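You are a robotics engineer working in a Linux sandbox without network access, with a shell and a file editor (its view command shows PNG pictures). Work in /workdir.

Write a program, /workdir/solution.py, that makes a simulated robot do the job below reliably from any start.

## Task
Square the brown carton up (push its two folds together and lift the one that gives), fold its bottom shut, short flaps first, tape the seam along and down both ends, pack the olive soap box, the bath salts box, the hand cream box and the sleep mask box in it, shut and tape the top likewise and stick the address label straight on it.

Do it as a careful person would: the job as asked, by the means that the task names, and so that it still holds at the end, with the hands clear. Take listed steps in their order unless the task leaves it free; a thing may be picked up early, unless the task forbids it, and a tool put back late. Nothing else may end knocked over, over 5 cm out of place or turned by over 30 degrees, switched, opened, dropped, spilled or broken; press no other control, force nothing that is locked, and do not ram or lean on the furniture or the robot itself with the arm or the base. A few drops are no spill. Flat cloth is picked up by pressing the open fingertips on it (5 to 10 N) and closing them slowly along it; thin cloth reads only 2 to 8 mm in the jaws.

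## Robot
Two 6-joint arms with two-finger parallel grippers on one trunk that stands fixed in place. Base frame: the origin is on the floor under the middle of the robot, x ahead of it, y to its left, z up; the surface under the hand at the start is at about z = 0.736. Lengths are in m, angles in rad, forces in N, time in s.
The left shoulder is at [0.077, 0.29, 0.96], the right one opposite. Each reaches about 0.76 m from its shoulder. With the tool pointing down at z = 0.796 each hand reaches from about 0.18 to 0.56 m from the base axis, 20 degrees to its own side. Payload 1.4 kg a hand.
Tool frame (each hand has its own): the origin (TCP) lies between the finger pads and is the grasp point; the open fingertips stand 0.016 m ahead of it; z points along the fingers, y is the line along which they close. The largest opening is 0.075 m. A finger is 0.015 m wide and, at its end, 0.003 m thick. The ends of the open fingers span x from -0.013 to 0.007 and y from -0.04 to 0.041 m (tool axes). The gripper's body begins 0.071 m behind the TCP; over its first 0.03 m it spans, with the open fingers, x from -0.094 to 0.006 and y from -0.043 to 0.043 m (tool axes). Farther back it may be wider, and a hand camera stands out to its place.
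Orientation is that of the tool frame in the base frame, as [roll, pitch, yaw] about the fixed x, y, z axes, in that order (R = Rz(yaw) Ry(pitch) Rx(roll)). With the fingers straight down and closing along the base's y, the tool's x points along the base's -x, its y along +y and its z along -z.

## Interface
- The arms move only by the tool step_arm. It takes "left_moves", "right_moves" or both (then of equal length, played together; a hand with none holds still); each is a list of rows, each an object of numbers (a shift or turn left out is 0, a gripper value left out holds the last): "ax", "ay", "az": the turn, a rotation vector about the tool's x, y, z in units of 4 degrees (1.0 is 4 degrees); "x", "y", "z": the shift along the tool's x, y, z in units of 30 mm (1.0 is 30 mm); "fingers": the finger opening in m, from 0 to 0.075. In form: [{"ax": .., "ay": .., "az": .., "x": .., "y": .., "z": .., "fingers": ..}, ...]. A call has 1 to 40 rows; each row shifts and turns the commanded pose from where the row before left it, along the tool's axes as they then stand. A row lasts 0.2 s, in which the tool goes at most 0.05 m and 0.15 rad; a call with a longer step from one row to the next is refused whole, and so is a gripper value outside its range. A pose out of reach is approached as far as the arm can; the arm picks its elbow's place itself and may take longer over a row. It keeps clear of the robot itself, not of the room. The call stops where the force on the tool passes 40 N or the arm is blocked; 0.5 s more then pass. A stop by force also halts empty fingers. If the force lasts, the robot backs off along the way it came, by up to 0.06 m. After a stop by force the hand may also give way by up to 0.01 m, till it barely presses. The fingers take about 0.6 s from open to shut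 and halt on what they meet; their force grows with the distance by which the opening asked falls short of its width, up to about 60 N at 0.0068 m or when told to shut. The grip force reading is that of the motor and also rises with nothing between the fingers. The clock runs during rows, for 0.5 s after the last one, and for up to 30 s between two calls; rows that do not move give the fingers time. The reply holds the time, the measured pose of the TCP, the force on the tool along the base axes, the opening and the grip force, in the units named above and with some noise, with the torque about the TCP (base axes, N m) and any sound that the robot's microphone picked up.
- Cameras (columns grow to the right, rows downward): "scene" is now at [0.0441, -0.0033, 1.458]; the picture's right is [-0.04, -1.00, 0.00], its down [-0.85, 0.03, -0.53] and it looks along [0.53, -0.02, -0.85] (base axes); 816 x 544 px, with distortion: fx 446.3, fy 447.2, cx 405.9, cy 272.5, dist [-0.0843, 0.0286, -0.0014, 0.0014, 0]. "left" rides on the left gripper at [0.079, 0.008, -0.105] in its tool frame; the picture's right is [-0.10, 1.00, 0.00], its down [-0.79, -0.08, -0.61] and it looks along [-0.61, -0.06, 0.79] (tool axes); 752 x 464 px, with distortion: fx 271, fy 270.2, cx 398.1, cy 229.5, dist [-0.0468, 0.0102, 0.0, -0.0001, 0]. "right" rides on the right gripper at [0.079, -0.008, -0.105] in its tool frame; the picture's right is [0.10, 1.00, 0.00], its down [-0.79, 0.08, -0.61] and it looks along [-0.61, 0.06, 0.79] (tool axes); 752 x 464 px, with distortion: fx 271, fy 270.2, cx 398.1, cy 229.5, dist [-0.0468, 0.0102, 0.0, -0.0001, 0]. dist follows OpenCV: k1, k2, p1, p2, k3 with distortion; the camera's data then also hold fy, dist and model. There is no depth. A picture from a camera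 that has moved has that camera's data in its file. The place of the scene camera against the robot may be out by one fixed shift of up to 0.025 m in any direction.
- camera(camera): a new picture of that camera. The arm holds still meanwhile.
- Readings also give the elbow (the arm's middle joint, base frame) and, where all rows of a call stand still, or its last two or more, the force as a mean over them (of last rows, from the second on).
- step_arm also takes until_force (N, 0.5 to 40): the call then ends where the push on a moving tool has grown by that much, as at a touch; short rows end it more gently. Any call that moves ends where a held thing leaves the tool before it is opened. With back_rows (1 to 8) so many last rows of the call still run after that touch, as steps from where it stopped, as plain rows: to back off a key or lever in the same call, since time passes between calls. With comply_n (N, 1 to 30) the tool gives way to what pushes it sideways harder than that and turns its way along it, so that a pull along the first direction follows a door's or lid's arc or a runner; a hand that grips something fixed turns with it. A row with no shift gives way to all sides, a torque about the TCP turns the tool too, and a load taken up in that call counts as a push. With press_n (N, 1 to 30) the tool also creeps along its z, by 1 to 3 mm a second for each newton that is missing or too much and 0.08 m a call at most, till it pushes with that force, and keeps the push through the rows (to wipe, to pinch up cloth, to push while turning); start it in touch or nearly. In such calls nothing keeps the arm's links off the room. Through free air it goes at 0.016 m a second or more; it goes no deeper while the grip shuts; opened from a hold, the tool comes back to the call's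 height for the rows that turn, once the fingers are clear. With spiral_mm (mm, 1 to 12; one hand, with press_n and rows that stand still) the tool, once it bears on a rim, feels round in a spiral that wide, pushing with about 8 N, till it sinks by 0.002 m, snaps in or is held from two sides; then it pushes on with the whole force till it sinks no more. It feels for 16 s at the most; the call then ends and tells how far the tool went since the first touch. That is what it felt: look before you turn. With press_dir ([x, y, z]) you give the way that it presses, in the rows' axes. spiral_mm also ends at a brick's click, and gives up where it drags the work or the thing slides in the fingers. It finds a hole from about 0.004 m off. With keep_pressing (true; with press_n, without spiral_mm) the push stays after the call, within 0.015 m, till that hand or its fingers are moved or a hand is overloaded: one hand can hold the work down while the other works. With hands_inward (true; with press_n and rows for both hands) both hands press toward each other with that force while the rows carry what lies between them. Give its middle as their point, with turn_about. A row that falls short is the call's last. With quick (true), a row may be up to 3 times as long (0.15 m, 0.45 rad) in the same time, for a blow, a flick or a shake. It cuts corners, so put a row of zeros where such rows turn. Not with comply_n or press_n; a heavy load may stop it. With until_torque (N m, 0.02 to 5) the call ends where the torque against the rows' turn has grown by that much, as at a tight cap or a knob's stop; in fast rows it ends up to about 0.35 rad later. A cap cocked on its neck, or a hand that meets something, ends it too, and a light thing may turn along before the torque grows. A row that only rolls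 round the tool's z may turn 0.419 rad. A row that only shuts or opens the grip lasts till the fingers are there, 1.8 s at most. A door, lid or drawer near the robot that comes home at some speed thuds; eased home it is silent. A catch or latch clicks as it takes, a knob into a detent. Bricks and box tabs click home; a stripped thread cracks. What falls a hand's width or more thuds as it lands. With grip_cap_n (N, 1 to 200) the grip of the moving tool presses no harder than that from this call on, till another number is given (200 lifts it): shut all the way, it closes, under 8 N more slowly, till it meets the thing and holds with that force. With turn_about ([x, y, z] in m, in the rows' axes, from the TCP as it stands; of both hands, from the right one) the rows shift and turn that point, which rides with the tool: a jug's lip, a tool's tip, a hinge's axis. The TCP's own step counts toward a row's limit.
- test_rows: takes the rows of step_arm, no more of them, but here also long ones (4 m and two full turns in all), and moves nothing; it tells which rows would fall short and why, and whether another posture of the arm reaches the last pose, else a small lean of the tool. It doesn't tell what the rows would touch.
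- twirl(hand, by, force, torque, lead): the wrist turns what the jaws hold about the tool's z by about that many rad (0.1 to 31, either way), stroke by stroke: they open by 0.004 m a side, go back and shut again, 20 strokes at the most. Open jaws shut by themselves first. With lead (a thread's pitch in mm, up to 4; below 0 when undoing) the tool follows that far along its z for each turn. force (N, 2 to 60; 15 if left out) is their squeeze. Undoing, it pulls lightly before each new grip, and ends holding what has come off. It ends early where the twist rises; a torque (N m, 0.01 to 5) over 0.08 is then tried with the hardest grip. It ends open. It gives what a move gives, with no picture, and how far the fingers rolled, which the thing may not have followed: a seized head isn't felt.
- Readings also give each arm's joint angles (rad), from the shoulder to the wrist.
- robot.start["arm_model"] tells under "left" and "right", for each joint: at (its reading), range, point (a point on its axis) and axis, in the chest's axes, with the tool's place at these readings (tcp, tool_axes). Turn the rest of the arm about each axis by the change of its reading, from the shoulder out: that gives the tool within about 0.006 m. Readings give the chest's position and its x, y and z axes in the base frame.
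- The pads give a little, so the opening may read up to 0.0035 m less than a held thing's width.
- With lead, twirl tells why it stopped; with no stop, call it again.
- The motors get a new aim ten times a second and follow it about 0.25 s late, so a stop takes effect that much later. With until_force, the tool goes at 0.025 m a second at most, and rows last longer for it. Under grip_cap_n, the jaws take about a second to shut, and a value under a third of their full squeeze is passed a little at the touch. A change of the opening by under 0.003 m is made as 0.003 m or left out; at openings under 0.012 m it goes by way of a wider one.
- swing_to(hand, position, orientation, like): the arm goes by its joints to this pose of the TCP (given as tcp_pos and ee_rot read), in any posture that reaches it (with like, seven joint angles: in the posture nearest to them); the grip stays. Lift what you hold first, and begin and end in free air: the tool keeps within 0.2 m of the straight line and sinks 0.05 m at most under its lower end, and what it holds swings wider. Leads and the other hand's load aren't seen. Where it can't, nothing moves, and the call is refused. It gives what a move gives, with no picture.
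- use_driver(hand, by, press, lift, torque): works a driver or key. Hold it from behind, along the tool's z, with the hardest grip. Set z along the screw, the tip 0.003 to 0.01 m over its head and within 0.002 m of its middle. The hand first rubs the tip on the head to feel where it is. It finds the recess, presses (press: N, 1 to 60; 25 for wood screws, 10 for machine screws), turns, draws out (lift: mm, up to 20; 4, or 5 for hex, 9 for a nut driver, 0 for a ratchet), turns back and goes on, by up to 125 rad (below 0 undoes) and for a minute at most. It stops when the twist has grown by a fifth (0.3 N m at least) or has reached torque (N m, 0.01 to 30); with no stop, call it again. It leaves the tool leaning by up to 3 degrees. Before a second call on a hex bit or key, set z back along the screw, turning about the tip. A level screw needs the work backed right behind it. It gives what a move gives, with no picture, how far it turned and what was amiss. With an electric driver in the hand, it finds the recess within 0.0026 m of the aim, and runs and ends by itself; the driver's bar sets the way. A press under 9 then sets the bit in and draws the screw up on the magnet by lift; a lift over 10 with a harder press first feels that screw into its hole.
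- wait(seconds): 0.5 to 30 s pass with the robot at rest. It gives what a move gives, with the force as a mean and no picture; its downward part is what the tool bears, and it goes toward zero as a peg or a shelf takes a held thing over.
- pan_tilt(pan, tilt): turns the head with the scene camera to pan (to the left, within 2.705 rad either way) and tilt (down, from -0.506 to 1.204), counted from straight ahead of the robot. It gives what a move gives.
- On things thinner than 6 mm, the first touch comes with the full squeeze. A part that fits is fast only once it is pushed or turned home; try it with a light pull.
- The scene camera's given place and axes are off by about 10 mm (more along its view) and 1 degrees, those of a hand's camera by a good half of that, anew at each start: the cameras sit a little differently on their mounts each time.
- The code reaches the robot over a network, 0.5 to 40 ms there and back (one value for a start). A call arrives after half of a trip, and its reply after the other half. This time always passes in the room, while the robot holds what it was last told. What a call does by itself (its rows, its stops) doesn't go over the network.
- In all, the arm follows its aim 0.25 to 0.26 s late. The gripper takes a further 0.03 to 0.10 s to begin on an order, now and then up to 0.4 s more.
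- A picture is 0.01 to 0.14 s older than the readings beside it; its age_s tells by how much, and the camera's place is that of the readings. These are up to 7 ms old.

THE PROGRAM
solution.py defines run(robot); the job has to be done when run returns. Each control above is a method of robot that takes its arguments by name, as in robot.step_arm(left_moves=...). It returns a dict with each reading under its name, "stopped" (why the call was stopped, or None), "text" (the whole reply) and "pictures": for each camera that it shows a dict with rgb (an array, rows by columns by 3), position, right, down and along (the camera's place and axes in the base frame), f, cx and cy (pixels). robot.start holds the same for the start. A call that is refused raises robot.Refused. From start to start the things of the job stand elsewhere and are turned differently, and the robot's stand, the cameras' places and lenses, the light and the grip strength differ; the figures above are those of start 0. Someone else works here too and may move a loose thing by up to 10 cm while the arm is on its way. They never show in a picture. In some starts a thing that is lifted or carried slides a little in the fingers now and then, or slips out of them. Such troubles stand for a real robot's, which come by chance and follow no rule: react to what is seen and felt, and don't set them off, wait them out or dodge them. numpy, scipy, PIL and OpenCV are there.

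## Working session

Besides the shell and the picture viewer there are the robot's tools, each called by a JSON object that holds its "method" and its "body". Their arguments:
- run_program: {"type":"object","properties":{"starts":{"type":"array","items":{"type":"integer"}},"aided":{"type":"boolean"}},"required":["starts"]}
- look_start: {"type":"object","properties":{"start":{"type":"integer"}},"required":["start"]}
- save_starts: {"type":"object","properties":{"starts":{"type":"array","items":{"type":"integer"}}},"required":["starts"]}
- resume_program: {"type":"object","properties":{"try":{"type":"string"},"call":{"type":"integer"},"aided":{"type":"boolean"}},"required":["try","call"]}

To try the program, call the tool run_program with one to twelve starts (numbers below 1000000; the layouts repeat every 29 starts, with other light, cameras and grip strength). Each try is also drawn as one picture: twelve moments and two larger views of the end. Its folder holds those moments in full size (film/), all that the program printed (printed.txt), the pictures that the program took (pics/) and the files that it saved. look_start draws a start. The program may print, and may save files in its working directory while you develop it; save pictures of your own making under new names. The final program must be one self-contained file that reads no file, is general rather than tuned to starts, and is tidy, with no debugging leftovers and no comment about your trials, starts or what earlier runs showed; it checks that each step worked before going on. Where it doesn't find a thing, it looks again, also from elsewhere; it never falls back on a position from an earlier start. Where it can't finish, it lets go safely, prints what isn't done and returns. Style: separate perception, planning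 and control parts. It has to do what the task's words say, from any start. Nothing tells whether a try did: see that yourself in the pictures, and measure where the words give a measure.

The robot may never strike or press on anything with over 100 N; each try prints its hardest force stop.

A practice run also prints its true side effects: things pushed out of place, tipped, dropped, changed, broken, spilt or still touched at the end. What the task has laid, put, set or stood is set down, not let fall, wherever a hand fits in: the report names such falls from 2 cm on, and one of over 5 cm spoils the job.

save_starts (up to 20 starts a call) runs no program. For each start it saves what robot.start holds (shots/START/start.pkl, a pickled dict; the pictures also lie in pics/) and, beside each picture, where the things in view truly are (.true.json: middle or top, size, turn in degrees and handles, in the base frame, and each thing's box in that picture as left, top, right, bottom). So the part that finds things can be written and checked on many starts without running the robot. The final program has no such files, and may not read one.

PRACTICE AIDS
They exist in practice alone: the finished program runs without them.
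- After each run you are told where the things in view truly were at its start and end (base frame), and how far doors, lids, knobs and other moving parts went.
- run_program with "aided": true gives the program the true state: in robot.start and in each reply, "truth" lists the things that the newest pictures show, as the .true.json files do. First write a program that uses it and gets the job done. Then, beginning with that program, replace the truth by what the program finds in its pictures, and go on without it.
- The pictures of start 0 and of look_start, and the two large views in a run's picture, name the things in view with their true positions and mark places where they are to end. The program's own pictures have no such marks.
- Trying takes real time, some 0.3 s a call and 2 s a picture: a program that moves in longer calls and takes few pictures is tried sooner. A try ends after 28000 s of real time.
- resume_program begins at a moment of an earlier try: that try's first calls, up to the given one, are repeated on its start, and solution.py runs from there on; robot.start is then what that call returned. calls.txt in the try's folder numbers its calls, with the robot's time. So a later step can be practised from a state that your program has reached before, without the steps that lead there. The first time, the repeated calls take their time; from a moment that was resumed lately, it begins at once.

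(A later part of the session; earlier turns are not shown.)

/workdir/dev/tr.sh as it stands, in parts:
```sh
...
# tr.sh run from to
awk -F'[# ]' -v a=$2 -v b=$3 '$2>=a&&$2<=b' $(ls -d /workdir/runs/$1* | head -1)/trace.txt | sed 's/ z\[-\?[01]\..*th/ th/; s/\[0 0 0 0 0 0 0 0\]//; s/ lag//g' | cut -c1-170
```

```bash
cd /workdir && for s in 0 2 27 20 9 12; do echo == $s; grep -E "lift_and_shear:17[0-9]|stand_up" runs/081_start$s/trace.txt | sed 's/ lag//g' | cut -c1-200 | tail -9; done; grep -E "lift_and_shear:1|stand_up" runs/07[01]_start14/trace.txt | tail -9 | cut -c1-220
```

```text
== 0
#248 stand_up:185 l[1 0 2] P[0 0 0] w43.3 C[455 -7 986] y-91 z[-0.8 0.12 0.59] th75 [0 -5 -2 -5 0 1 0 0]
#249 stand_up:186 l[3 -2 5] P[0 0 0] w43.3 C[426 -20 955] y-74 z[-0.8 0.08 0.59] th52 [0 -3 -1 -5 0 1 0 0]
#250 stand_up:188 l[2 1 -1] P[-1 0 0] w0.0 C[426 -20 955] y-74 z[-0.8 0.08 0.59] th52 [0 -3 -1 -5 0 1 0 0]
#251 stand_up:190 r[3 -3 0] P[-1 1 2] w2.5 C[339 -141 905] y-72 z[-0.01 -0.09 1. ] th64 [0 -5 -1 -5 0 1 0 0]
#252 stand_up:190 r[-2 -1 0] P[0 1 2] w2.5 C[335 -138 906] y-73 z[-0. -0.1 0.99] th64 [0 -5 -1 -5 0 1 0 0]
#253 stand_up:190 r[0 0 0] P[-1 1 2] w2.5 C[336 -136 907] y-73 z[-0.01 -0.11 0.99] th64 [0 -5 -1 -5 0 1 0 0]
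#254 stand_up:191 r[-1 4 -2] P[-1 0 1] w2.5 C[337 -136 869] y-74 z[0.02 0. 1. ] th66 [0 -5 -1 -5 0 1 0 0]
#255 stand_up:192 r[-1 4 -1] P[0 0 1] w32.5 C[335 -137 868] y-74 z[-0. -0. 1.] th66 [0 -1 -1 -5 0 1 0 0]
#256 stand_up:193 r[0 4 -2] P[0 0 3] w32.5 C[335 -137 868] y-74 z[-0. -0. 1.] th66 [0 -1 -1 -5 0 1 0 0]
== 2
#268 stand_up:185 l[2 0 1] P[1 0 1] w43.1 C[452 -3 989] y-90 z[-0.79 0.11 0.6 ] th75 [1 -6 -2 -5 1 1 0 -1]
#269 stand_up:186 l[2 -1 4] P[0 0 0] w43.1 C[423 -16 958] y-73 z[-0.8 0.08 0.6 ] th52 [1 -4 -1 -5 1 1 0 -1]
#270 stand_up:188 l[0 2 -1] P[1 -1 0] w0.0 C[423 -16 958] y-73 z[-0.8 0.08 0.6 ] th52 [1 -4 -1 -5 1 1 0 -1]
#271 stand_up:190 r[1 -5 -4] P[-1 0 4] w2.6 C[436 -130 905] y-71 z[-0. -0.08 1. ] th63 [1 -5 -1 -5 1 1 0 -1]
#272 stand_up:190 r[-1 -1 2] P[0 1 3] w2.6 C[436 -124 913] y-72 z[0. -0.11 0.99] th64 [1 -6 -1 -5 1 1 0 -1]
#273 stand_up:190 r[1 0 -2] P[-1 0 4] w2.6 C[438 -122 910] y-72 z[-0.01 -0.11 0.99] th64 [1 -6 -1 -5 1 1 0 -1]
#274 stand_up:191 r[1 5 -2] P[-1 0 3] w2.6 C[436 -121 875] y-72 z[0.01 -0.01 1. ] th64 [1 -4 -1 -5 1 1 0 -1]
#275 stand_up:192 r[0 5 -4] P[-1 0 3] w32.6 C[435 -121 870] y-72 z[-0.04 -0. 1. ] th65 [0 -1 -1 -5 1 1 1 -1]
#276 stand_up:193 r[0 6 -2] P[-1 0 4] w32.6 C[435 -121 870] y-72 z[-0.04 -0. 1. ] th65 [0 -1 -1 -5 1 1 1 -1]
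== 27
#271 stand_up:185 l[3 3 5] P[1 0 0] w43.1 C[454 -19 985] y-92 z[-0.8 0.11 0.59] th78 [1 -6 -2 -7 0 1 0 -1]
#272 stand_up:186 l[3 4 5] P[0 0 1] w43.1 C[432 -20 969] y-80 z[-0.81 0.03 0.59] th64 [1 -2 -1 -7 0 1 0 0]
#273 stand_up:188 l[0 0 0] P[0 0 0] w0.0 C[431 -20 969] y-79 z[-0.81 0.03 0.59] th64 [1 -1 -1 -7 0 1 0 0]
#274 stand_up:190 r[4 -4 -2] P[0 0 4] w2.7 C[357 -148 893] y-74 z[-0.01 -0.07 1. ] th66 [1 -6 -1 -7 0 1 0 0]
#275 stand_up:190 r[-1 1 -2] P[0 0 5] w2.7 C[355 -141 897] y-75 z[-0. -0.1 0.99] th67 [1 -6 -1 -7 0 1 0 0]
#276 stand_up:190 r[-3 0 1] P[0 0 5] w2.7 C[352 -141 901] y-75 z[-0. -0.11 0.99] th67 [1 -6 -1 -7 0 1 0 0]
#277 stand_up:191 r[-1 3 2] P[0 0 3] w2.7 C[356 -141 868] y-75 z[0.01 -0.02 1. ] th67 [1 -4 -1 -7 0 1 0 0]
#278 stand_up:192 r[-1 3 2] P[0 0 3] w32.7 C[356 -141 865] y-76 z[0. -0. 1.] th67 [1 -1 -1 -7 0 1 0 0]
#279 stand_up:193 r[-4 1 1] P[0 0 5] w32.7 C[356 -141 865] y-76 z[0. -0. 1.] th67 [1 -1 -1 -7 0 1 0 0]
== 20
#197 lift_and_shear:172 l[2 -2 7] P[0 0 0] w2.6 r[-3 -6 -9] P[0 1 1] w2.6 C[453 -5 999] y-92 z[-0.74 -0.01 0.67] th88 [-2 1 0 0 0 1 0 0]
#198 stand_up:185 l[1 -1 4] P[0 0 0] w42.6 C[445 -12 973] y-88 z[-0.73 0.09 0.68] th76 [-2 -5 -2 -9 0 1 0 0]
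#199 stand_up:186 l[1 -4 6] P[1 0 -1] w42.6 C[421 -21 950] y-75 z[-0.73 0.08 0.68] th58 [-2 -4 -1 -9 0 1 0 0]
#200 stand_up:188 l[-3 1 2] P[1 -1 -1] w0.0 C[421 -21 950] y-75 z[-0.73 0.08 0.68] th58 [-2 -4 -1 -9 0 1 0 0]
#201 stand_up:190 r[0 -3 -3] P[0 1 1] w2.6 C[373 -133 902] y-80 z[0.09 -0.1 0.99] th72 [-2 -6 -1 -9 1 1 0 0]
#202 stand_up:190 r[-1 -1 1] P[0 1 1] w2.6 C[374 -130 908] y-80 z[0.07 -0.11 0.99] th72 [-2 -6 -1 -9 1 1 0 0]
#203 stand_up:191 r[0 5 3] P[0 0 -1] w2.6 C[375 -125 881] y-80 z[0.08 -0.07 0.99] th72 [-2 -2 -1 -9 0 1 1 0]
#204 stand_up:192 r[-4 3 0] P[0 0 0] w32.6 C[373 -127 866] y-79 z[0. -0. 1.] th72 [-1 -2 -1 -9 0 1 1 0]
#205 stand_up:193 r[-2 1 2] P[0 0 0] w32.6 C[373 -127 866] y-79 z[0. -0. 1.] th72 [-1 -2 -1 -9 0 1 1 0]
== 9
== 12
runs/071_start14/trace.txt:#62 lift_and_shear:168 l lag[6 -1 9] P[-1 0 0] w2.6 r lag[-5 -4 -10] P[1 1 2] w2.6 C[453 -2 1004] y-95 z[-0.74 0.04 0.67] th89 [0 -1 0 3 0 1 0 -1]
runs/071_start14/trace.txt:#63 stand_up:181 l lag[3 1 4] P[0 0 1] w42.5 C[446 -7 982] y-91 z[-0.73 0.13 0.67] th78 [0 -6 -1 -6 0 1 0 -1]
runs/071_start14/trace.txt:#64 stand_up:182 l lag[3 -1 3] P[0 0 1] w42.5 C[415 -16 958] y-74 z[-0.74 0.07 0.67] th57 [0 -3 -1 -6 0 1 0 0]
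runs/071_start14/trace.txt:#65 stand_up:184 l lag[2 0 -1] P[-1 0 0] w0.0 C[415 -16 958] y-74 z[-0.74 0.07 0.67] th57 [0 -3 -1 -6 0 1 0 0]
runs/071_start14/trace.txt:#66 stand_up:186 r lag[1 -3 -2] P[0 1 1] w2.6 C[367 -148 913] y-79 z[0.08 -0.09 0.99] th72 [0 -6 -1 -6 1 1 0 0]
runs/071_start14/trace.txt:#67 stand_up:186 r lag[-1 0 0] P[0 1 1] w2.6 C[366 -143 917] y-79 z[0.07 -0.11 0.99] th72 [0 -6 -1 -6 1 1 0 0]
runs/071_start14/trace.txt:#68 stand_up:187 r lag[-1 5 1] P[0 0 0] w2.6 C[367 -140 884] y-80 z[0.09 -0.02 1. ] th72 [0 -4 -1 -6 1 1 0 0]
runs/071_start14/trace.txt:#69 stand_up:188 r lag[-2 5 -2] P[0 0 1] w32.6 C[366 -143 872] y-79 z[0. -0. 1.] th72 [0 -1 -1 -6 0 1 0 0]
runs/071_start14/trace.txt:#70 stand_up:189 r lag[-1 2 0] P[0 0 1] w32.6 C[366 -143 872] y-79 z[0. -0. 1.] th72 [0 -1 -1 -6 0 1 0 0]
```

```bash
cd /workdir && for s in 0 2 27 20; do echo == $s; grep -E "lift_and_shear" runs/081_start$s/trace.txt | sed 's/ lag//g; s/lift_and_shear/las/' | cut -c1-190 | tail -6; done; cat runs/081_start0/log.txt | cut -c1-200 | tail -22; cat runs/081_start0/*.txt | grep -i -E "hinge|crease|went" | head -20 | cut -c1-600
```

```text
== 0
#242 las:167 r[1 -1 0] P[-2 -1 1] w60.1 C[479 24 969] y-81 z[-0.83 -0.3 0.46] th60 [0 0 0 -18 0 1 0 0]
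#243 las:168 r[0 0 -1] P[-2 -1 1] w2.5 C[479 24 969] y-81 z[-0.83 -0.3 0.46] th60 [0 0 0 -18 0 1 0 0]
#244 las:172 l[3 0 1] P[-1 0 1] w3.4 r[0 -6 -2] P[-3 0 2] w2.5 C[463 -4 1007] y-93 z[-0.81 0.05 0.59] th71 [0 -2 0 2 0 1 0 0]
#245 las:172 l[0 0 0] P[1 0 1] w3.4 r[2 -3 2] P[-3 0 2] w2.5 C[464 -1 1010] y-92 z[-0.82 0.05 0.57] th98 [0 -1 0 2 0 1 0 0]
#246 las:172 l[-2 -1 -1] P[1 0 0] w3.4 r[3 -2 4] P[-3 0 1] w2.5 C[463 1 1011] y-91 z[-0.83 0.04 0.55] th131 [0 -1 0 2 0 1 0 0]
#247 las:172 l[2 0 2] P[0 0 1] w3.4 r[0 -5 -3] P[-3 0 2] w2.5 C[462 -2 1007] y-94 z[-0.81 0.05 0.59] th85 [0 -1 0 2 0 1 0 0]
== 2
#262 las:167 r[-2 -1 -4] P[5 1 -2] w59.6 C[481 37 975] y-74 z[-0.81 -0.38 0.45] th54 [1 0 0 -21 1 1 0 -1]
#263 las:168 r[-3 3 -4] P[5 1 -2] w2.6 C[480 36 972] y-74 z[-0.81 -0.38 0.45] th56 [1 0 0 -21 1 1 0 -1]
#264 las:172 l[1 -1 3] P[1 0 0] w3.3 r[0 -5 -2] P[-4 0 2] w2.6 C[458 -2 1009] y-92 z[-0.8 0.05 0.59] th68 [1 -3 0 2 1 1 0 -1]
#265 las:172 l[-1 1 -1] P[1 0 0] w3.3 r[-1 -4 1] P[-2 0 1] w2.6 C[458 -1 1010] y-92 z[-0.82 0.06 0.57] th96 [1 -2 0 3 1 1 0 -1]
#266 las:172 l[-2 1 -2] P[2 0 0] w3.3 r[0 -6 2] P[-2 0 1] w2.6 C[458 0 1012] y-91 z[-0.83 0.06 0.55] th129 [1 -2 0 3 1 1 0 -1]
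#267 las:172 l[0 1 1] P[0 0 1] w3.3 r[-2 -2 -6] P[-2 0 2] w2.6 C[457 2 1006] y-92 z[-0.8 0.05 0.6 ] th83 [1 -2 0 3 1 1 0 -1]
== 27
#265 las:167 r[-1 1 0] P[-3 -2 3] w60.0 C[447 13 958] y-85 z[-0.7 -0.3 0.64] th61 [1 0 1 -10 0 1 0 -1]
#266 las:168 r[-1 2 -1] P[-3 -2 3] w2.7 C[447 13 958] y-85 z[-0.7 -0.3 0.64] th62 [1 0 1 -10 0 1 0 -1]
#267 las:172 l[3 2 7] P[1 0 0] w3.0 r[-2 -2 -5] P[-4 -1 4] w2.7 C[456 -14 1004] y-92 z[-0.8 0. 0.6] th73 [1 -1 1 0 0 1 0 -1]
#268 las:172 l[1 3 4] P[1 0 0] w3.0 r[-1 1 -3] P[-4 -1 3] w2.7 C[457 -11 1005] y-91 z[-0.82 0.01 0.58] th101 [1 -1 0 1 0 1 0 -1]
#269 las:172 l[1 3 2] P[1 0 0] w3.0 r[0 1 -1] P[-4 0 3] w2.7 C[458 -11 1005] y-91 z[-0.82 0.01 0.57] th133 [1 0 -5 0 0 1 0 -1]
#270 las:172 l[3 2 5] P[0 1 1] w3.0 r[-2 -2 -4] P[-3 -1 3] w2.7 C[457 -13 1004] y-93 z[-0.81 0.02 0.59] th86 [1 -1 -1 1 0 1 0 -1]
== 20
#192 las:167 r[-1 -1 -3] P[-1 -1 1] w60.2 C[484 26 977] y-74 z[-0.8 -0.37 0.47] th54 [0 0 0 -19 0 1 0 0]
#193 las:168 r[-1 -1 -4] P[-2 -1 1] w2.6 C[484 25 976] y-74 z[-0.81 -0.37 0.47] th54 [0 -1 0 -19 0 1 0 0]
#194 las:172 l[4 -3 14] P[0 0 -2] w2.6 r[-11 -3 -21] P[1 -1 4] w2.6 C[449 -3 996] y-94 z[-0.74 -0.05 0.67] th80 [0 2 0 0 0 1 0 0]
#195 las:172 l[7 0 13] P[-1 -1 -1] w2.6 r[-7 -3 -15] P[1 -1 3] w2.6 C[454 -3 999] y-94 z[-0.74 -0.03 0.68] th109 [0 3 0 -4 0 1 0 0]
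#196 las:172 l[3 4 1] P[-2 -1 1] w2.6 r[-1 0 -6] P[0 -1 2] w2.6 C[455 -1 998] y-92 z[-0.72 0. 0.69] th135 [-2 5 0 -6 0 1 0 0]
#197 las:172 l[2 -2 7] P[0 0 0] w2.6 r[-3 -6 -9] P[0 1 1] w2.6 C[453 -5 999] y-92 z[-0.74 -0.01 0.67] th88 [-2 1 0 0 0 1 0 0]
== step 1 at call 54 t 98 cpu 14
> #54 open_up (0.42 -0.24 -104) 
Trouble with squaring the carton up: it has stayed flat.
> #101 open_up (0.42 -0.22 -104) 
Trouble with squaring the carton up: it has stayed flat.
> #150 move_box (0.33 0.30 62) 
> #169 move_box (0.43 0.14 22) 
> #191 open_up (0.42 -0.21 -105) 
> #220 stand_up (0.37 -0.14 -90) 
== step 2 at call 260 t 378 cpu 49
> #260 move_gun (0.45 -0.56 36) 
> #277 shift_open (0.41 -0.12 -86) 
Trouble with shutting and taping the bottom: the left hand has slipped or is caught.
> #312 shift_open (0.39 -0.14 -89) 
Trouble with shutting and taping the bottom: the left hand has slipped or is caught.
> #347 shift_open (0.40 -0.17 -106) -91 carry:452 r.J4, -89 carry:449 r.J4
Trouble with shutting and taping the bottom: the arms have no room for it.
> #368 shift_open (0.41 -0.14 -101) -91 carry:452 r.J4, -89 carry:449 r.J4
Trouble with shutting and taping the bottom: the arms have no room for it.
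== step end at call 371 t 501 cpu 121
```

```bash
cd /workdir && for s in 2 27; do echo == $s; cut -c1-170 runs/081_start$s/log.txt | grep -v move_box; grep -n "left the tool\|leaves the tool" runs/081_start$s/calls.txt | cut -c1-200 | head; done; cat tmp/dry1.txt
```

```text
== 2
== step 1 at call 54 t 100 cpu 14
> #54 open_up (0.53 -0.19 -97) 
Trouble with squaring the carton up: it has stayed flat.
> #103 open_up (0.53 -0.17 -98) 
Trouble with squaring the carton up: it has stayed flat.
> #174 open_up (0.53 -0.16 -99) 
> #206 stand_up (0.47 -0.12 -90) 
  #216 stopped in row 2 (left hand): the held thing left the tool; the commanded pose is now the measured one
Trouble with squaring the carton up: an arm was stopped: stopped in row 2 (left hand): the held thing left the tool; the commanded pose is now the measured one.
> #242 stand_up (0.47 -0.13 -90) 
#256 hanging d[-10 -13 -22] r[-5 8 5] th54 up[2 0 0 -24] lo[0 0 0 0] ERR d[2 -4 -9] r[1 -1 1] th-0 up[2 0 0 -3] lo[-1 -1 0 1] ag0.77
== step 2 at call 280 t 374 cpu 56
> #280 move_gun (0.46 -0.59 39) -4 take_gun:340 r.reach, -2 take_gun:343 r.reach
Trouble with shutting and taping the bottom: the arms have no room for it.
> #319 move_gun (0.46 -0.59 39) -6 take_gun:340 r.reach, -4 take_gun:343 r.reach
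Trouble with shutting and taping the bottom: the arms have no room for it.
> #358 move_gun (0.46 -0.59 41) -4 take_gun:340 r.reach, -2 take_gun:343 r.reach
#363 gun d[8 12 0] r[0 0 1] ERR d[4 12 0] r[0 0 0]
> #375 shift_open (0.50 -0.12 -95) -6 shift_open:500 foot, 3 approach:261 r.reach
Trouble with shutting and taping the bottom: the left hand has slipped or is caught.
> #428 shift_open (0.50 -0.12 -95) -67 carry:446 r.reach, -52 carry:452 r.J4
Trouble with shutting and taping the bottom: the arms have no room for it.
== step end at call 431 t 624 cpu 156
== 27
== step 1 at call 54 t 103 cpu 14
> #72 shift_flat (0.43 -0.23 -86) 
> #98 open_up (0.44 -0.21 -87) 
Trouble with squaring the carton up: it has stayed flat.
> #169 open_up (0.43 -0.20 -87) 
> #201 stand_up (0.38 -0.14 -91) 
  #209 stopped in row 2 (left hand): the held thing left the tool; the commanded pose is now the measured one
Trouble with squaring the carton up: an arm was stopped: stopped in row 2 (left hand): the held thing left the tool; the commanded pose is now the measured one.
  #223 stopped in row 6 (left hand): the held thing left the tool; the commanded pose is now the measured one
#224 find carton d[-58 159 7] r[9 7 21] th60 up[1 0 2 -4] lo[1 1 0 0] FAILED ag0.08
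Trouble with squaring the carton up: an arm was stopped: stopped in row 6 (left hand): the held thing left the tool; the commanded pose is now the measured one.
> #246 stand_up (0.38 -0.14 -91) 
== step 2 at call 283 t 446 cpu 63
> #283 move_gun (0.46 -0.58 39) 
> #298 shift_open (0.39 -0.12 -87) 
Trouble with shutting and taping the bottom: the left hand has slipped or is caught.
> #344 shift_open (0.44 -0.13 -88) -9 carry:452 r.J4, -6 carry:449 r.J4
Trouble with shutting and taping the bottom: the arms have no room for it.
> #376 shift_open (0.34 -0.08 -73) -9 carry:452 r.J4, -6 carry:449 r.J4
Trouble with shutting and taping the bottom: the arms have no room for it.
> #408 shift_open (0.37 -0.08 -76) -9 carry:452 r.J4, -6 carry:449 r.J4
Trouble with shutting and taping the bottom: the left hand has slipped or is caught.
== step end at call 423 t 732 cpu 301
0 ok sim 109 cpu 7 
2 ok sim 110 cpu 10 
1 ok sim 155 cpu 20 move_gun*1 move_box*1
4 ok sim 134 cpu 18 move_box*1
5 ok sim 110 cpu 7 
```

```bash
cd /workdir && awk -F'[# ]' '$2>=206&&$2<=220' runs/081_start2/trace.txt | sed 's/ lag//g; s/lift_and_shear/las/' | cut -c1-170; echo; awk -F'[# ]' '$2>=201&&$2<=227' runs/081_start27/trace.txt | sed 's/ lag//g; s/lift_and_shear/las/'| cut -c1-170; echo;  awk -F'[# ]' '$2>=246&&$2<=259' runs/081_start27/trace.txt | sed 's/ lag//g; s/lift_and_shear/las/'| cut -c1-170; cat src/10_control.py
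```

```text
#206 find carton d[5 -5 0] r[0 0 0] th22 up[2 1 -1 1] lo[0 0 0 0] ERR d[0 -4 -2] r[0 0 0] th-1 up[0 1 -1 0] lo[0 0 0 0] ag0.92
#207 las:143 l[-2 -2 0] P[1 0 -1] w50.4 C[525 -159 774] y-98 z[-0.99 0.14 0. ] th22 [1 0 0 0 0 0 0 0]
#208 las:143 l[-1 2 -2] P[0 0 0] w50.4 C[525 -159 774] y-98 z[-0.99 0.14 0. ] th22 [1 0 0 0 0 0 0 0]
#209 las:143 l[0 -2 0] P[1 0 -1] w50.4 C[525 -159 774] y-98 z[-0.99 0.14 0. ] th22 [1 0 0 0 0 0 0 0]
#212 carton d[2 2 2] r[0 0 -1] th23 up[3 3 -2 1] lo[0 0 0 0] ERR d[2 -2 0] r[0 0 -1] th1 up[2 3 -2 0] lo[0 0 0 0] ag0.84
#213 las:147 l[1 -1 1] P[1 0 0] w50.4 C[526 -159 773] y-98 z[-0.99 0.14 0. ] th21 [1 0 0 0 0 0 0 0]
#214 las:147 l[1 -2 1] P[1 0 -1] w50.4 C[526 -159 773] y-98 z[-0.99 0.14 0. ] th21 [1 0 0 0 0 0 0 0]
#215 las:147 l[0 0 -1] P[0 0 0] w50.4 C[526 -160 772] y-98 z[-0.99 0.14 0. ] th21 [1 0 0 0 0 0 0 0]
#216 las:148 l[3 -2 2] P[-1 1 0] w27.9 C[532 -163 764] y-97 z[-0.99 0.12 0. ] th14 [1 0 0 -12 0 0 0 0]
#218 perform:153 l[1 0 1] P[0 0 0] w27.3 r[0 0 0] P[1 0 0] w0.0 C[536 -162 768] y-97 z[-0.99 0.12 0.01] th17 [1 0 0 -9 0 0 0 0]
#219 back_off:681 l[-2 1 -3] P[1 0 0] w26.4 C[512 -147 794] y-109 z[-0.95 0.32 0.02] th27 [1 0 0 -2 1 0 0 0]
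#220 rest:34 l[1 1 0] P[0 0 0] w0.0 C[537 -150 776] y-110 z[-0.94 0.34 0. ] th24 [0 0 0 0 0 1 0 0]

#201 find carton d[4 -1 5] r[0 -2 0] th26 up[1 1 1 1] lo[0 0 0 0] ERR d[0 -5 -3] r[0 0 0] th-2 up[0 0 1 0] lo[0 0 0 0] ag0.90
#202 las:143 l[-1 -2 1] P[0 0 0] w50.3 C[426 -208 773] y-88 z[-1. -0.04 0. ] th27 [1 0 0 0 0 0 0 1]
#203 las:143 l[0 2 -2] P[0 0 0] w50.3 C[426 -209 772] y-88 z[-1. -0.04 0. ] th26 [1 0 0 0 0 0 0 1]
#204 las:143 l[1 1 -2] P[0 0 0] w50.3 C[426 -209 772] y-88 z[-1. -0.04 0. ] th26 [1 0 0 0 0 0 0 1]
#207 carton d[1 1 3] r[0 0 -1] th27 up[2 2 -1 1] lo[0 0 0 0] ERR d[0 -2 0] r[0 0 -1] th1 up[1 1 -1 1] lo[0 0 0 -1] ag0.92
#208 las:147 l[1 0 1] P[0 0 0] w50.3 C[426 -209 772] y-88 z[-1. -0.04 -0. ] th26 [1 0 0 0 0 0 0 1]
#209 las:148 l[3 -2 7] P[1 0 -2] w27.4 C[431 -212 766] y-87 z[-1. -0.06 0.01] th21 [1 0 0 -11 1 0 0 0]
#211 perform:153 l[0 0 0] P[0 0 0] w27.4 r[1 -1 -1] P[-2 1 1] w0.0 C[431 -212 766] y-87 z[-1. -0.06 0.01] th21 [1 0 0 -10 1 0 0 0]
#212 back_off:681 l[-1 4 -3] P[0 0 0] w26.4 C[404 -201 799] y-99 z[-0.99 0.12 0.07] th32 [1 0 0 -2 1 0 0 0]
#213 rest:34 l[-1 4 -11] P[0 0 1] w2.5 C[417 100 1081] y-167 z[-0.42 0.83 0.37] th58 [1 0 0 -1 1 0 0 -1]
#214 rest:34 r[1 1 -2] P[-2 0 1] w0.0 C[417 101 1080] y-168 z[-0.42 0.83 0.37] th58 [1 0 0 -1 1 0 0 -1]
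#215 rest:34 l[0 4 -10] P[0 -1 1] w2.5 C[417 101 1080] y-168 z[-0.42 0.83 0.37] th58 [1 0 0 -1 1 0 0 -1]
#219 tour:43 l[13 -7 9] P[-1 0 -2] w2.7 C[364 -217 898] y-155 z[-0.26 0.93 0.27] th60 [1 0 0 -6 0 1 0 0]
#221 tour:43 l[-3 3 -8] P[0 1 2] w2.5 C[445 -167 908] y-70 z[-0.95 -0.15 0.26] th60 [1 0 2 -4 0 0 0 0]
#223 tour:45 l[236 -438 -31] P[-10 2 -6] w0.0 C[374 -152 776] y-129 z[-0.77 0.64 0. ] th29 [1 0 1 -1 0 0 0 0]
#224 find carton d[-58 159 7] r[9 7 21] th60 up[1 0 2 -4] lo[1 1 0 0] FAILED ag0.08
#225 rest:34 l[1 1 -2] P[0 0 0] w0.0 C[374 -152 775] y-129 z[-0.77 0.64 -0. ] th29 [0 0 1 0 0 1 0 0]

#246 find label d[-1 -2 2] r[0 0 -3] ERR d[2 1 -3] r[0 0 -3]
#247 las:143 l[0 1 -1] P[-1 1 1] w49.8 C[374 -152 775] y-130 z[-0.77 0.64 0. ] th29 [1 0 1 -1 1 0 0 0]
#250 carton d[1 2 0] r[1 0 -1] th29 up[2 2 -2 0] lo[0 0 0 0] ERR d[-1 -2 -2] r[0 0 0] th0 up[1 2 -2 1] lo[-1 0 0 0] ag0.85
#251 las:147 l[-1 0 -1] P[0 0 0] w49.8 C[375 -154 773] y-130 z[-0.77 0.64 -0. ] th27 [1 0 1 0 1 0 0 0]
#252 las:148 l[3 -2 2] P[-1 1 1] w28.7 C[378 -159 767] y-128 z[-0.78 0.62 0. ] th22 [1 0 1 -10 1 0 0 0]
#253 las:150 l[7 -3 7] P[-1 0 0] w3.2 C[373 -159 776] y-126 z[-0.81 0.58 0.11] th20 [1 0 1 -40 2 0 0 -1]
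#254 las:151 l[7 -3 7] P[-1 0 0] w3.2 C[373 -159 776] y-126 z[-0.81 0.58 0.11] th20 [1 0 1 -40 2 0 0 -1]
#255 las:161 l[-5 -2 -7] P[0 0 1] w3.0 C[444 11 954] y-83 z[-0.7 -0.3 0.64] th57 [1 0 1 -10 1 0 0 -1]
#256 las:161 l[1 -1 -1] P[1 0 2] w3.0 C[447 13 958] y-85 z[-0.7 -0.3 0.64] th61 [1 0 1 -10 1 0 0 -1]
#259 hanging d[-4 -32 8] r[-18 0 -3] th61 up[2 0 1 -12] lo[0 0 0 0] ERR d[2 0 -5] r[0 0 0] th0 up[1 0 0 -2] lo[-1 0 0 1] ag0.76


# ======================================================================================
# Control: moving the arms and taking pictures
# ======================================================================================

class View:
    """A picture with its camera."""

    def __init__(self, name, picture, q, give, widths):
        self.name, self.q, self.give, self.widths, self.rgb = name, q, give, widths, picture["rgb"]
        self.told = (np.array(picture["position"], float),
                     Rotation.from_matrix(np.column_stack([picture[k] for k in ("right", "down", "along")])).as_matrix())
        self.pose, self.hands, self.balls = self.told, {}, {}
        self.focal = vec(picture["f"], picture.get("fy", picture["f"]))
        self.centre = vec(picture["cx"], picture["cy"])
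        self.dist = np.array(picture.get("dist", np.zeros(5)), float)

    def _distortion(self, x, y):
        k1, k2, p1, p2, k3 = self.dist
        r = np.minimum(x * x + y * y, 4.0)
        return 1 + r * (k1 + r * (k2 + r * k3)), 2 * p1 * x * y + p2 * (r + 2 * x * x), p1 * (r + 2 * y * y) + 2 * p2 * x * y

    def project(self, points, pose=None):
        P = local(pose or self.pose, points)
        depth = np.maximum(P[..., 2], 1e-3)
        x, y = P[..., 0] / depth, P[..., 1] / depth
        gain, dx, dy = self._distortion(x, y)
        return np.stack([x * gain + dx, y * gain + dy], -1) * self.focal + self.centre

    def rays(self, pixels):
        xd, yd = np.moveaxis((np.asarray(pixels, float) - self.centre) / self.focal, -1, 0)
        x, y = xd, yd
        for _ in range(10):
            gain, dx, dy = self._distortion(x, y)
            x, y = (xd - dx) / gain, (yd - dy) / gain
        return np.stack([x, y, np.ones_like(x)], -1) @ self.pose[1].T

    def at_height(self, pixels, z):
        rays = self.rays(pixels)
        return self.pose[0] + rays * (z - self.pose[0][2]) / rays[..., 2:]


class Rig:
    """The robot, moved in true poses: makes up for the readings' errors, friction, loads and pushes."""

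    ROW_SHIFT, ROW_TURN = 0.044, 0.135

    def __init__(self, robot):
        self.robot, self.reading = robot, robot.start
        self.arm = {hand: TrueArm(hand) for hand in HANDS}
        self.mount = {name: np.zeros(6) for name in HANDS + ("scene",)}
        self.home = {hand: self.read_joints(hand) for hand in HANDS}
        self.sent = {hand: self.read_pose(hand) for hand in HANDS}
        self.aim = {hand: self.pose(hand) for hand in HANDS}
        self.lead = {hand: np.zeros(6) for hand in HANDS}
        self.trim = {hand: np.zeros(6) for hand in HANDS}
        self.load = {hand: Load() for hand in HANDS}

    def call(self, name, **arguments):
        try:
            reply = getattr(self.robot, name)(**arguments)
        except self.robot.Refused as refusal:
            raise Unfinished("the robot refused: %s" % refusal) from None
        if "left_tcp_pos" in reply:
            self.reading = reply
        return reply

    def read_pose(self, hand):
        return (np.array(self.reading[hand + "_tcp_pos"]),
                Rotation.from_euler("xyz", self.reading[hand + "_ee_rot"]).as_matrix())

    def read_joints(self, hand):
        coarse = np.array(self.reading[hand + "_joint angles"])[[0, 1, 3, 4, 5, 6]]
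        fine = NOMINAL[hand].joints(self.read_pose(hand))
        return fine if np.abs(fine - coarse).max() < 0.02 else coarse

    def torques(self, hand):
        """What loads the motors, from how far they are off their commands."""
        return STIFFNESS * np.clip(self.read_joints(hand) - NOMINAL[hand].joints(self.sent[hand]), -0.4, 0.4)

    def joints(self, hand):
        return self.arm[hand].from_reading(self.read_joints(hand)) + GIVE * self.torques(hand)

    def pose(self, hand):
        return self.arm[hand].forward(self.joints(hand))

    def width(self, hand):
        return self.reading[hand + "_grip_width"]

    def where(self, hand):
        """The place of the hand's working point."""
        return place(self.pose(hand), self.load[hand].point)

    def lag(self, hand):
        """Where the working point is, less where it was aimed."""
        return self.where(hand) - place(self.aim[hand], self.load[hand].point)

    def push(self, hand):
        """The force that the working point exerts, from the motors' loads."""
        arm, q, load = self.arm[hand], self.joints(hand), self.load[hand]
        torques = -self.torques(hand) - STIFFNESS * self.lead[hand] - load.weight * arm.jacobian(q, load.centre)[2]
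        trust = 1 / vec(0.4, 0.6, 0.5, 0.07, 0.07, 0.07)
        return np.linalg.lstsq(arm.jacobian(q, load.point).T * trust[:, None], torques * trust, rcond=None)[0]

    def look(self, name="scene"):
        picture = self.call("camera", camera=name)["pictures"][name]
        view = View(name, picture, {hand: self.read_joints(hand) for hand in HANDS},
                    {hand: GIVE * self.torques(hand) for hand in HANDS}, {hand: self.width(hand) for hand in HANDS})
        self.correct(view)
        return view

    def correct(self, view, hands=HANDS):
        """Give a view the true poses of its camera and of the hands."""
        for hand in hands:
            q = self.arm[hand].from_reading(view.q[hand]) + view.give[hand]
            view.hands[hand] = self.arm[hand].forward(q)
            if hands is HANDS:
                view.balls[hand] = self.arm[hand].balls(q, view.widths[hand])
        mount = self.mount[view.name]
        view.pose = compose(view.told, (mount[:3], turn(mount[3:])))
        if view.name != "scene":
            view.pose = compose(view.hands[view.name], compose(invert(NOMINAL[view.name].forward(view.q[view.name])), view.pose))

    def turn_head(self, pan, tilt):
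        self.call("pan_tilt", pan=float(pan), tilt=float(tilt))

    def wait(self, seconds):
        self.call("wait", seconds=float(seconds))

    def _commands(self, hand, poses):
        """What to command for these true poses, with the lead that overcomes each joint's friction."""
        arm = self.arm[hand]
        before, lead, commands, leads = arm.joints(self.aim[hand]), self.lead[hand], [], []
        for pose in poses:
            q = arm.joints(pose)
            friction = vec(0.005, 0.006, 0.009, 0.009, 0.007, 0.006)
            friction[1] += 0.0011 * abs(arm.gravity_torques(q)[1])
            lead = np.clip(lead + 3.0 * (q - before), -friction, friction)
            wanted = arm.to_reading(q) + lead + self.trim[hand] + arm.strain(q, self.load[hand], push_of(pose))
            wanted[2] = max(wanted[2], 0.3)
            commands.append(NOMINAL[hand].forward(np.clip(wanted, JOINT_MIN + 0.003, JOINT_MAX - 0.003)))
            leads.append(lead)
            before = q
        return commands, leads

    def anchor(self, hand):
        """Make the robot's commanded pose known again, where the hand now is."""
        self.aim[hand], self.lead[hand], self.trim[hand] = self.pose(hand), np.zeros(6), np.zeros(6)
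        command = self._commands(hand, [self.aim[hand]])[0][0]
        try:
            self.call("swing_to", hand=hand, position=command[0].tolist(), like=self.reading[hand + "_joint angles"],
                      orientation=Rotation.from_matrix(command[1]).as_euler("xyz").tolist())
            self.sent[hand] = command
        except Unfinished:
            self.sent[hand] = self.read_pose(hand)

    def relax(self):
        """Stop pushing on anything, and forget the loads that are gone."""
        for hand in HANDS:
            self.aim[hand], self.trim[hand] = self.pose(hand), np.zeros(6)
        self.move(hold=10, **self.aim)
        self.load = {hand: load if self.width(hand) > 0.0002 else Load() for hand, load in self.load.items()}

    def follow(self, paths, fingers=None, hold=0, **options):
        """Play a pose per row for each hand named."""
        count = max(len(path) for path in paths.values()) + hold
        paths = {hand: list(path) + [path[-1]] * (count - len(path)) for hand, path in paths.items()}
        plans = {hand: self._commands(hand, path) for hand, path in paths.items()}
        steps = []
        for i in range(count):
            ends = {hand: (plan[0][i - 1] if i else self.sent[hand], plan[0][i]) for hand, plan in plans.items()}
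            parts = int(max(np.max(np.divide(apart(*pair), (0.049, 0.147))) for pair in ends.values())) + 1
            steps += [(i, {hand: blend(*pair, (k + 1) / parts) for hand, pair in ends.items()}) for k in range(parts)]
        for first in range(0, len(steps), 40):
            moves = {hand + "_moves": [] for hand in paths}
            for i, step in steps[first:first + 40]:
                for hand, command in step.items():
                    shift, R = compose(invert(self.sent[hand]), command)
                    row = dict(zip(("x", "y", "z", "ax", "ay", "az"), np.r_[shift / 0.03, deg(turn_of(R)) / 4].tolist()))
                    if fingers and hand in fingers:
                        row["fingers"] = float(np.clip(fingers[hand], 0.0, OPEN))
                    moves[hand + "_moves"].append(row)
                    self.sent[hand], self.aim[hand], self.lead[hand] = command, paths[hand][i], plans[hand][1][i]
            reply = self.call("step_arm", **moves, **options)
            if reply["stopped"] or "out of reach" in reply["text"]:
                for hand in paths:
                    self.sent[hand] = self.read_pose(hand)
                    self.anchor(hand)
                raise Unfinished("an arm was stopped: %s" % (reply["stopped"] or "out of reach"))

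    def move(self, step=0.03, fingers=None, hold=0, **ways):
        """Move each hand named in straight lines through its poses, the hands in step with each other."""
        ways = {hand: way if isinstance(way, list) else [way] for hand, way in ways.items()}
        legs = max(len(way) for way in ways.values())
        ways = {hand: [self.aim[hand]] + way + [way[-1]] * (legs - len(way)) for hand, way in ways.items()}
        limit = (min(step, self.ROW_SHIFT), min(5 * step, self.ROW_TURN))
        paths = {hand: [] for hand in ways}
        for i in range(legs):
            rows = 1 + int(max(max(*np.divide(apart(way[i], way[i + 1]), limit), norm(push_of(way[i]) - push_of(way[i + 1])) / 3)
                               for way in ways.values()))
            for hand, way in ways.items():
                paths[hand] += [blend(way[i], way[i + 1], (k + 1) / rows) for k in range(rows)]
        self.follow(paths, fingers, hold)

    def sweep(self, step=0.04, fingers=None, **ways):
        """Move each hand named evenly in its joints through these joint angles: for long ways through free air."""
        limit = (min(step, self.ROW_SHIFT), min(5 * step, self.ROW_TURN))
        paths = {}
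        for hand, way in ways.items():
            arm, path = self.arm[hand], [self.aim[hand]]
            for a, b in zip([arm.joints(self.aim[hand])] + way, way):
                dense = [arm.forward(a + (b - a) * t) for t in np.linspace(0, 1, 2 + int(np.abs(b - a).max() / 0.015))]
                for pose, following in zip(dense[1:], dense[2:]):
                    if np.max(np.divide(apart(path[-1], following), limit)) > 1:
                        path.append(pose)
                path += [dense[-1]] * 2
            paths[hand] = path[1:-1]
        self.follow(paths, fingers)

    def grip(self, most=200, **openings):
        """Set the fingers' openings; they squeeze with no more than `most` N."""
        self.follow({hand: [self.aim[hand]] * (4 if most > 60 else 7) for hand in openings}, openings, grip_cap_n=most)

    def steer(self, hand):
        """In touch: trim the commands toward the aim, across the way that the hand pushes."""
        aim, push = self.aim[hand], push_of(self.aim[hand])
        wanted = shifted(aim, push * (self.lag(hand) @ push) / max(push @ push, 1e-9))
        self.trim[hand] = np.clip(self.trim[hand] + 0.7 * (self.arm[hand].joints(wanted) - self.joints(hand)), -0.25, 0.25)

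    def settle(self, *hands, rounds=2, within=0.0015):
        """In free air: trim the commands until the hands are where they are aimed."""
        for _ in range(rounds):
            off = [hand for hand in hands if norm(self.lag(hand)) > within or apart(self.pose(hand), self.aim[hand])[1] > 0.012]
            if not off:
                return
            for hand in off:
                error = self.arm[hand].joints(self.aim[hand]) - self.joints(hand)
                self.trim[hand], self.lead[hand] = np.clip(self.trim[hand] + error, -0.25, 0.25), self.lead[hand] + 3 * error
            self.follow({hand: [self.aim[hand]] for hand in off})
```

```bash
cd /workdir && for s in 9 12 20; do echo == $s; cut -c1-170 runs/081_start$s/log.txt; done; ls runs/081_start9 | head -50 | tr '\n' ' '
```

```text
== 9
Trouble with finding the things: the hands' cameras do not see the flat carton.
== step 1 at call 82 t 162 cpu 16
> #82 move_box (0.36 0.25 -4) 
  #98 stopped in row 4 (left hand): the force on the tool passed its limit at 40 N (the readings are from after the stop); the commanded pose is now the measured one
Trouble with squaring the carton up: an arm was stopped: stopped in row 4 (left hand): the force on the tool passed its limit at 40 N (the readings are from after the sto
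> #130 move_box (0.36 0.25 -4) 
Trouble with squaring the carton up: the left hand has slipped or is caught.
> #176 move_box (0.36 0.25 -4) 
#180 box d[-42 -24 -1] r[0 0 -2] FAILED
Trouble with squaring the carton up: the olive soap box is not where it was.
> #216 move_box (0.36 0.24 -5) 
> #239 shift_flat (0.41 -0.27 -92) 
> #265 move_gun (0.44 -0.63 31) 
> #281 open_up (0.42 -0.26 -87) 
Trouble with squaring the carton up: it has stayed flat.
== step end at call 311 t 555 cpu 198
== 12
== step 1 at call 54 t 98 cpu 14
> #54 open_up (0.53 -0.26 -80) -0 open_up:106 r.things, 1 open_up:105 r.things
#78 find carton d[-5 -6 -6] r[-1 0 1] th-2 up[-1 0 0 0] lo[0 0 0 0] ERR d[3 -6 -6] r[-1 0 1] th-4 up[-1 0 0 0] lo[0 0 0 0] ag0.81
Trouble with squaring the carton up: it has stayed flat.
#81 find carton d[0 -1 0] r[0 0 0] th-1 up[-1 -1 1 0] lo[0 0 0 0] ERR d[3 -7 -6] r[-1 0 2] th-3 up[-1 0 1 0] lo[0 0 0 0] ag0.82
#90 find box d[-1 -3 0] r[0 0 4] ERR d[0 -5 0] r[0 0 5]
#99 find label d[3 -4 -2] r[0 0 -4] ERR d[1 -3 -2] r[0 0 -5]
> #99 move_gun (0.47 -0.62 31) 
> #115 open_up (0.54 -0.25 -80) 
Trouble with squaring the carton up: it has stayed flat.
#155 find box d[0 -1 0] r[0 0 0] ERR d[0 -5 0] r[0 0 4]
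> #164 open_up (0.54 -0.24 -80) 
Trouble with squaring the carton up: the left hand has slipped or is caught.
#190 find carton d[34 -1 0] r[0 -1 0] th-0 up[-1 -1 0 0] lo[0 0 0 0] ERR d[4 -9 -6] r[-1 0 1] th-2 up[-1 -1 0 0] lo[0 0 0 0] ag0.85
#199 find box d[0 0 0] r[0 0 0] ERR d[0 -5 0] r[0 0 4]
> #208 open_up (0.54 -0.27 -81) 
Trouble with squaring the carton up: it has stayed flat.
== step end at call 239 t 329 cpu 53
== 20
== step 1 at call 54 t 100 cpu 13
> #54 move_box (0.36 0.33 -128) 
> #76 open_up (0.46 -0.20 -92) 
Trouble with squaring the carton up: the left hand has slipped or is caught.
> #119 move_gun (0.52 -0.56 32) 
> #136 open_up (0.46 -0.23 -89) 
> #168 stand_up (0.40 -0.13 -90) 
== step 2 at call 209 t 325 cpu 41
> #209 tuck (0.37 -0.12 -79) 
> #231 fold (0.43 -0.17 -55) -1 fold_flaps:282 r.J6
> #270 tape (0.43 -0.17 -55) 
  #300 heard: rip
  #304 heard: rip
  #305 heard: rip
  #309 heard: rip, rip
  #310 heard: rip
  #311 heard: rip
  #313 heard: rip
  #315 heard: rip
  #317 heard: rip
  #319 heard: rip
  #320 heard: snap
tape shares [1.0, 1.0, 1.0]
== step 3 at call 337 t 552 cpu 75
> #337 lay_down (0.41 -0.15 -93) 
> #357 set_upright (0.38 -0.25 -96) 
== step 4 at call 377 t 632 cpu 86
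> #377 move_box (0.38 -0.02 -4) 
> #399 pack (-0.04 0.05 0) 
== step 5 at call 424 t 705 cpu 92
> #424 move_box (0.38 -0.02 -4) 
> #445 pack (0.04 0.05 180) 
== step 6 at call 469 t 784 cpu 99
> #469 move_box (0.38 -0.02 -4) 
> #491 pack (-0.05 -0.02 0) 
== step 7 at call 516 t 855 cpu 106
> #516 move_box (0.38 -0.02 -4) 
> #540 pack (0.05 -0.02 180) 
== step 8 at call 562 t 932 cpu 112
> #562 tuck (0.39 -0.25 -96) -1 fold_flaps:282 r.J6
Trouble with shutting and taping the top: the left hand has slipped or is caught.
> #592 shift_open (0.45 -0.12 -86) 
> #613 tuck (0.45 -0.12 -89) 
> #636 fold (0.44 -0.14 -55) 
> #676 tape (0.44 -0.14 -57) 
  #705 heard: rip
  #706 heard: snap, rip
  #710 heard: rip
  #711 heard: rip
  #716 heard: rip, rip
  #717 heard: rip
  #718 heard: rip, rip
  #720 heard: rip
  #724 heard: rip
  #726 heard: rip, snap, rip
  #727 heard: snap
#741 find carton d[-1 6 -5] r[-1 -1 0] th91 up[72 91 87 92] lo[88 90 89 90] ERR d[0 2 -5] r[-1 0 0] th0 up[-18 1 0 0] lo[0 0 0 0] ag0.78
tape shares [1.0, 1.0, 1.0]
Trouble with shutting and taping the top: the tape does not hold all the way.
#747 find carton d[0 0 0] r[0 0 0] th91 up[72 91 87 93] lo[88 90 89 90] ERR d[0 2 -6] r[-1 0 0] th-0 up[-18 1 0 0] lo[0 0 0 0] ag0.79
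> #753 tape (0.45 -0.15 -56) 
#769 gun_grip d[0 0 0] r[0 0 0] ERR d[5 -1 -7] r[0 -2 0]
#774 carton d[1 -4 3] r[1 0 1] th90 up[75 91 87 93] lo[88 90 89 90] ERR d[1 -1 -3] r[0 0 0] th-0 up[-16 1 -3 3] lo[0 0 0 0] ag0.86
Trouble with shutting and taping the top: the left hand has slipped or is caught.
#786 find carton d[0 0 0] r[0 0 0] th91 up[72 91 86 93] lo[88 90 89 90] ERR d[0 2 -6] r[-1 0 0] th-0 up[-18 1 0 0] lo[0 0 0 0] ag0.82
> #792 tape (0.45 -0.15 -56) 
#808 gun_grip d[2 0 0] r[0 -2 0] ERR d[2 -1 -7] r[0 -2 0]
#813 carton d[1 -2 3] r[1 0 0] th91 up[74 91 87 93] lo[88 90 89 90] ERR d[1 0 -2] r[0 0 0] th-0 up[-16 1 -3 3] lo[0 0 0 0] ag0.82
Trouble with shutting and taping the top: the left hand has slipped or is caught.
== step end at call 825 t 1329 cpu 157
calls.txt film film.png job_1.pkl job_c130.pkl job_c176.pkl job_c216.pkl job_c239.pkl job_c265.pkl job_c281.pkl job_c82.pkl job_end.pkl log.txt pics printed.txt sense_0086.pkl sense_0112.pkl sense_0115.pkl sense_0118.pkl sense_0121.pkl sense_0124.pkl sense_0127.pkl sense_0130.pkl sense_0134.pkl sense_0158.pkl sense_0161.pkl sense_0164.pkl sense_0167.pkl sense_0170.pkl sense_0173.pkl sense_0176.pkl sense_0180.pkl sense_0187.pkl sense_0190.pkl sense_0204.pkl sense_0207.pkl sense_0210.pkl sense_0213.pkl sense_0216.pkl sense_0221.pkl sense_0239.pkl sense_0246.pkl sense_0265.pkl sense_0270.pkl sense_0281.pkl sense_0289.pkl sense_0308.pkl solution.py trace.pkl trace.txt 
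```

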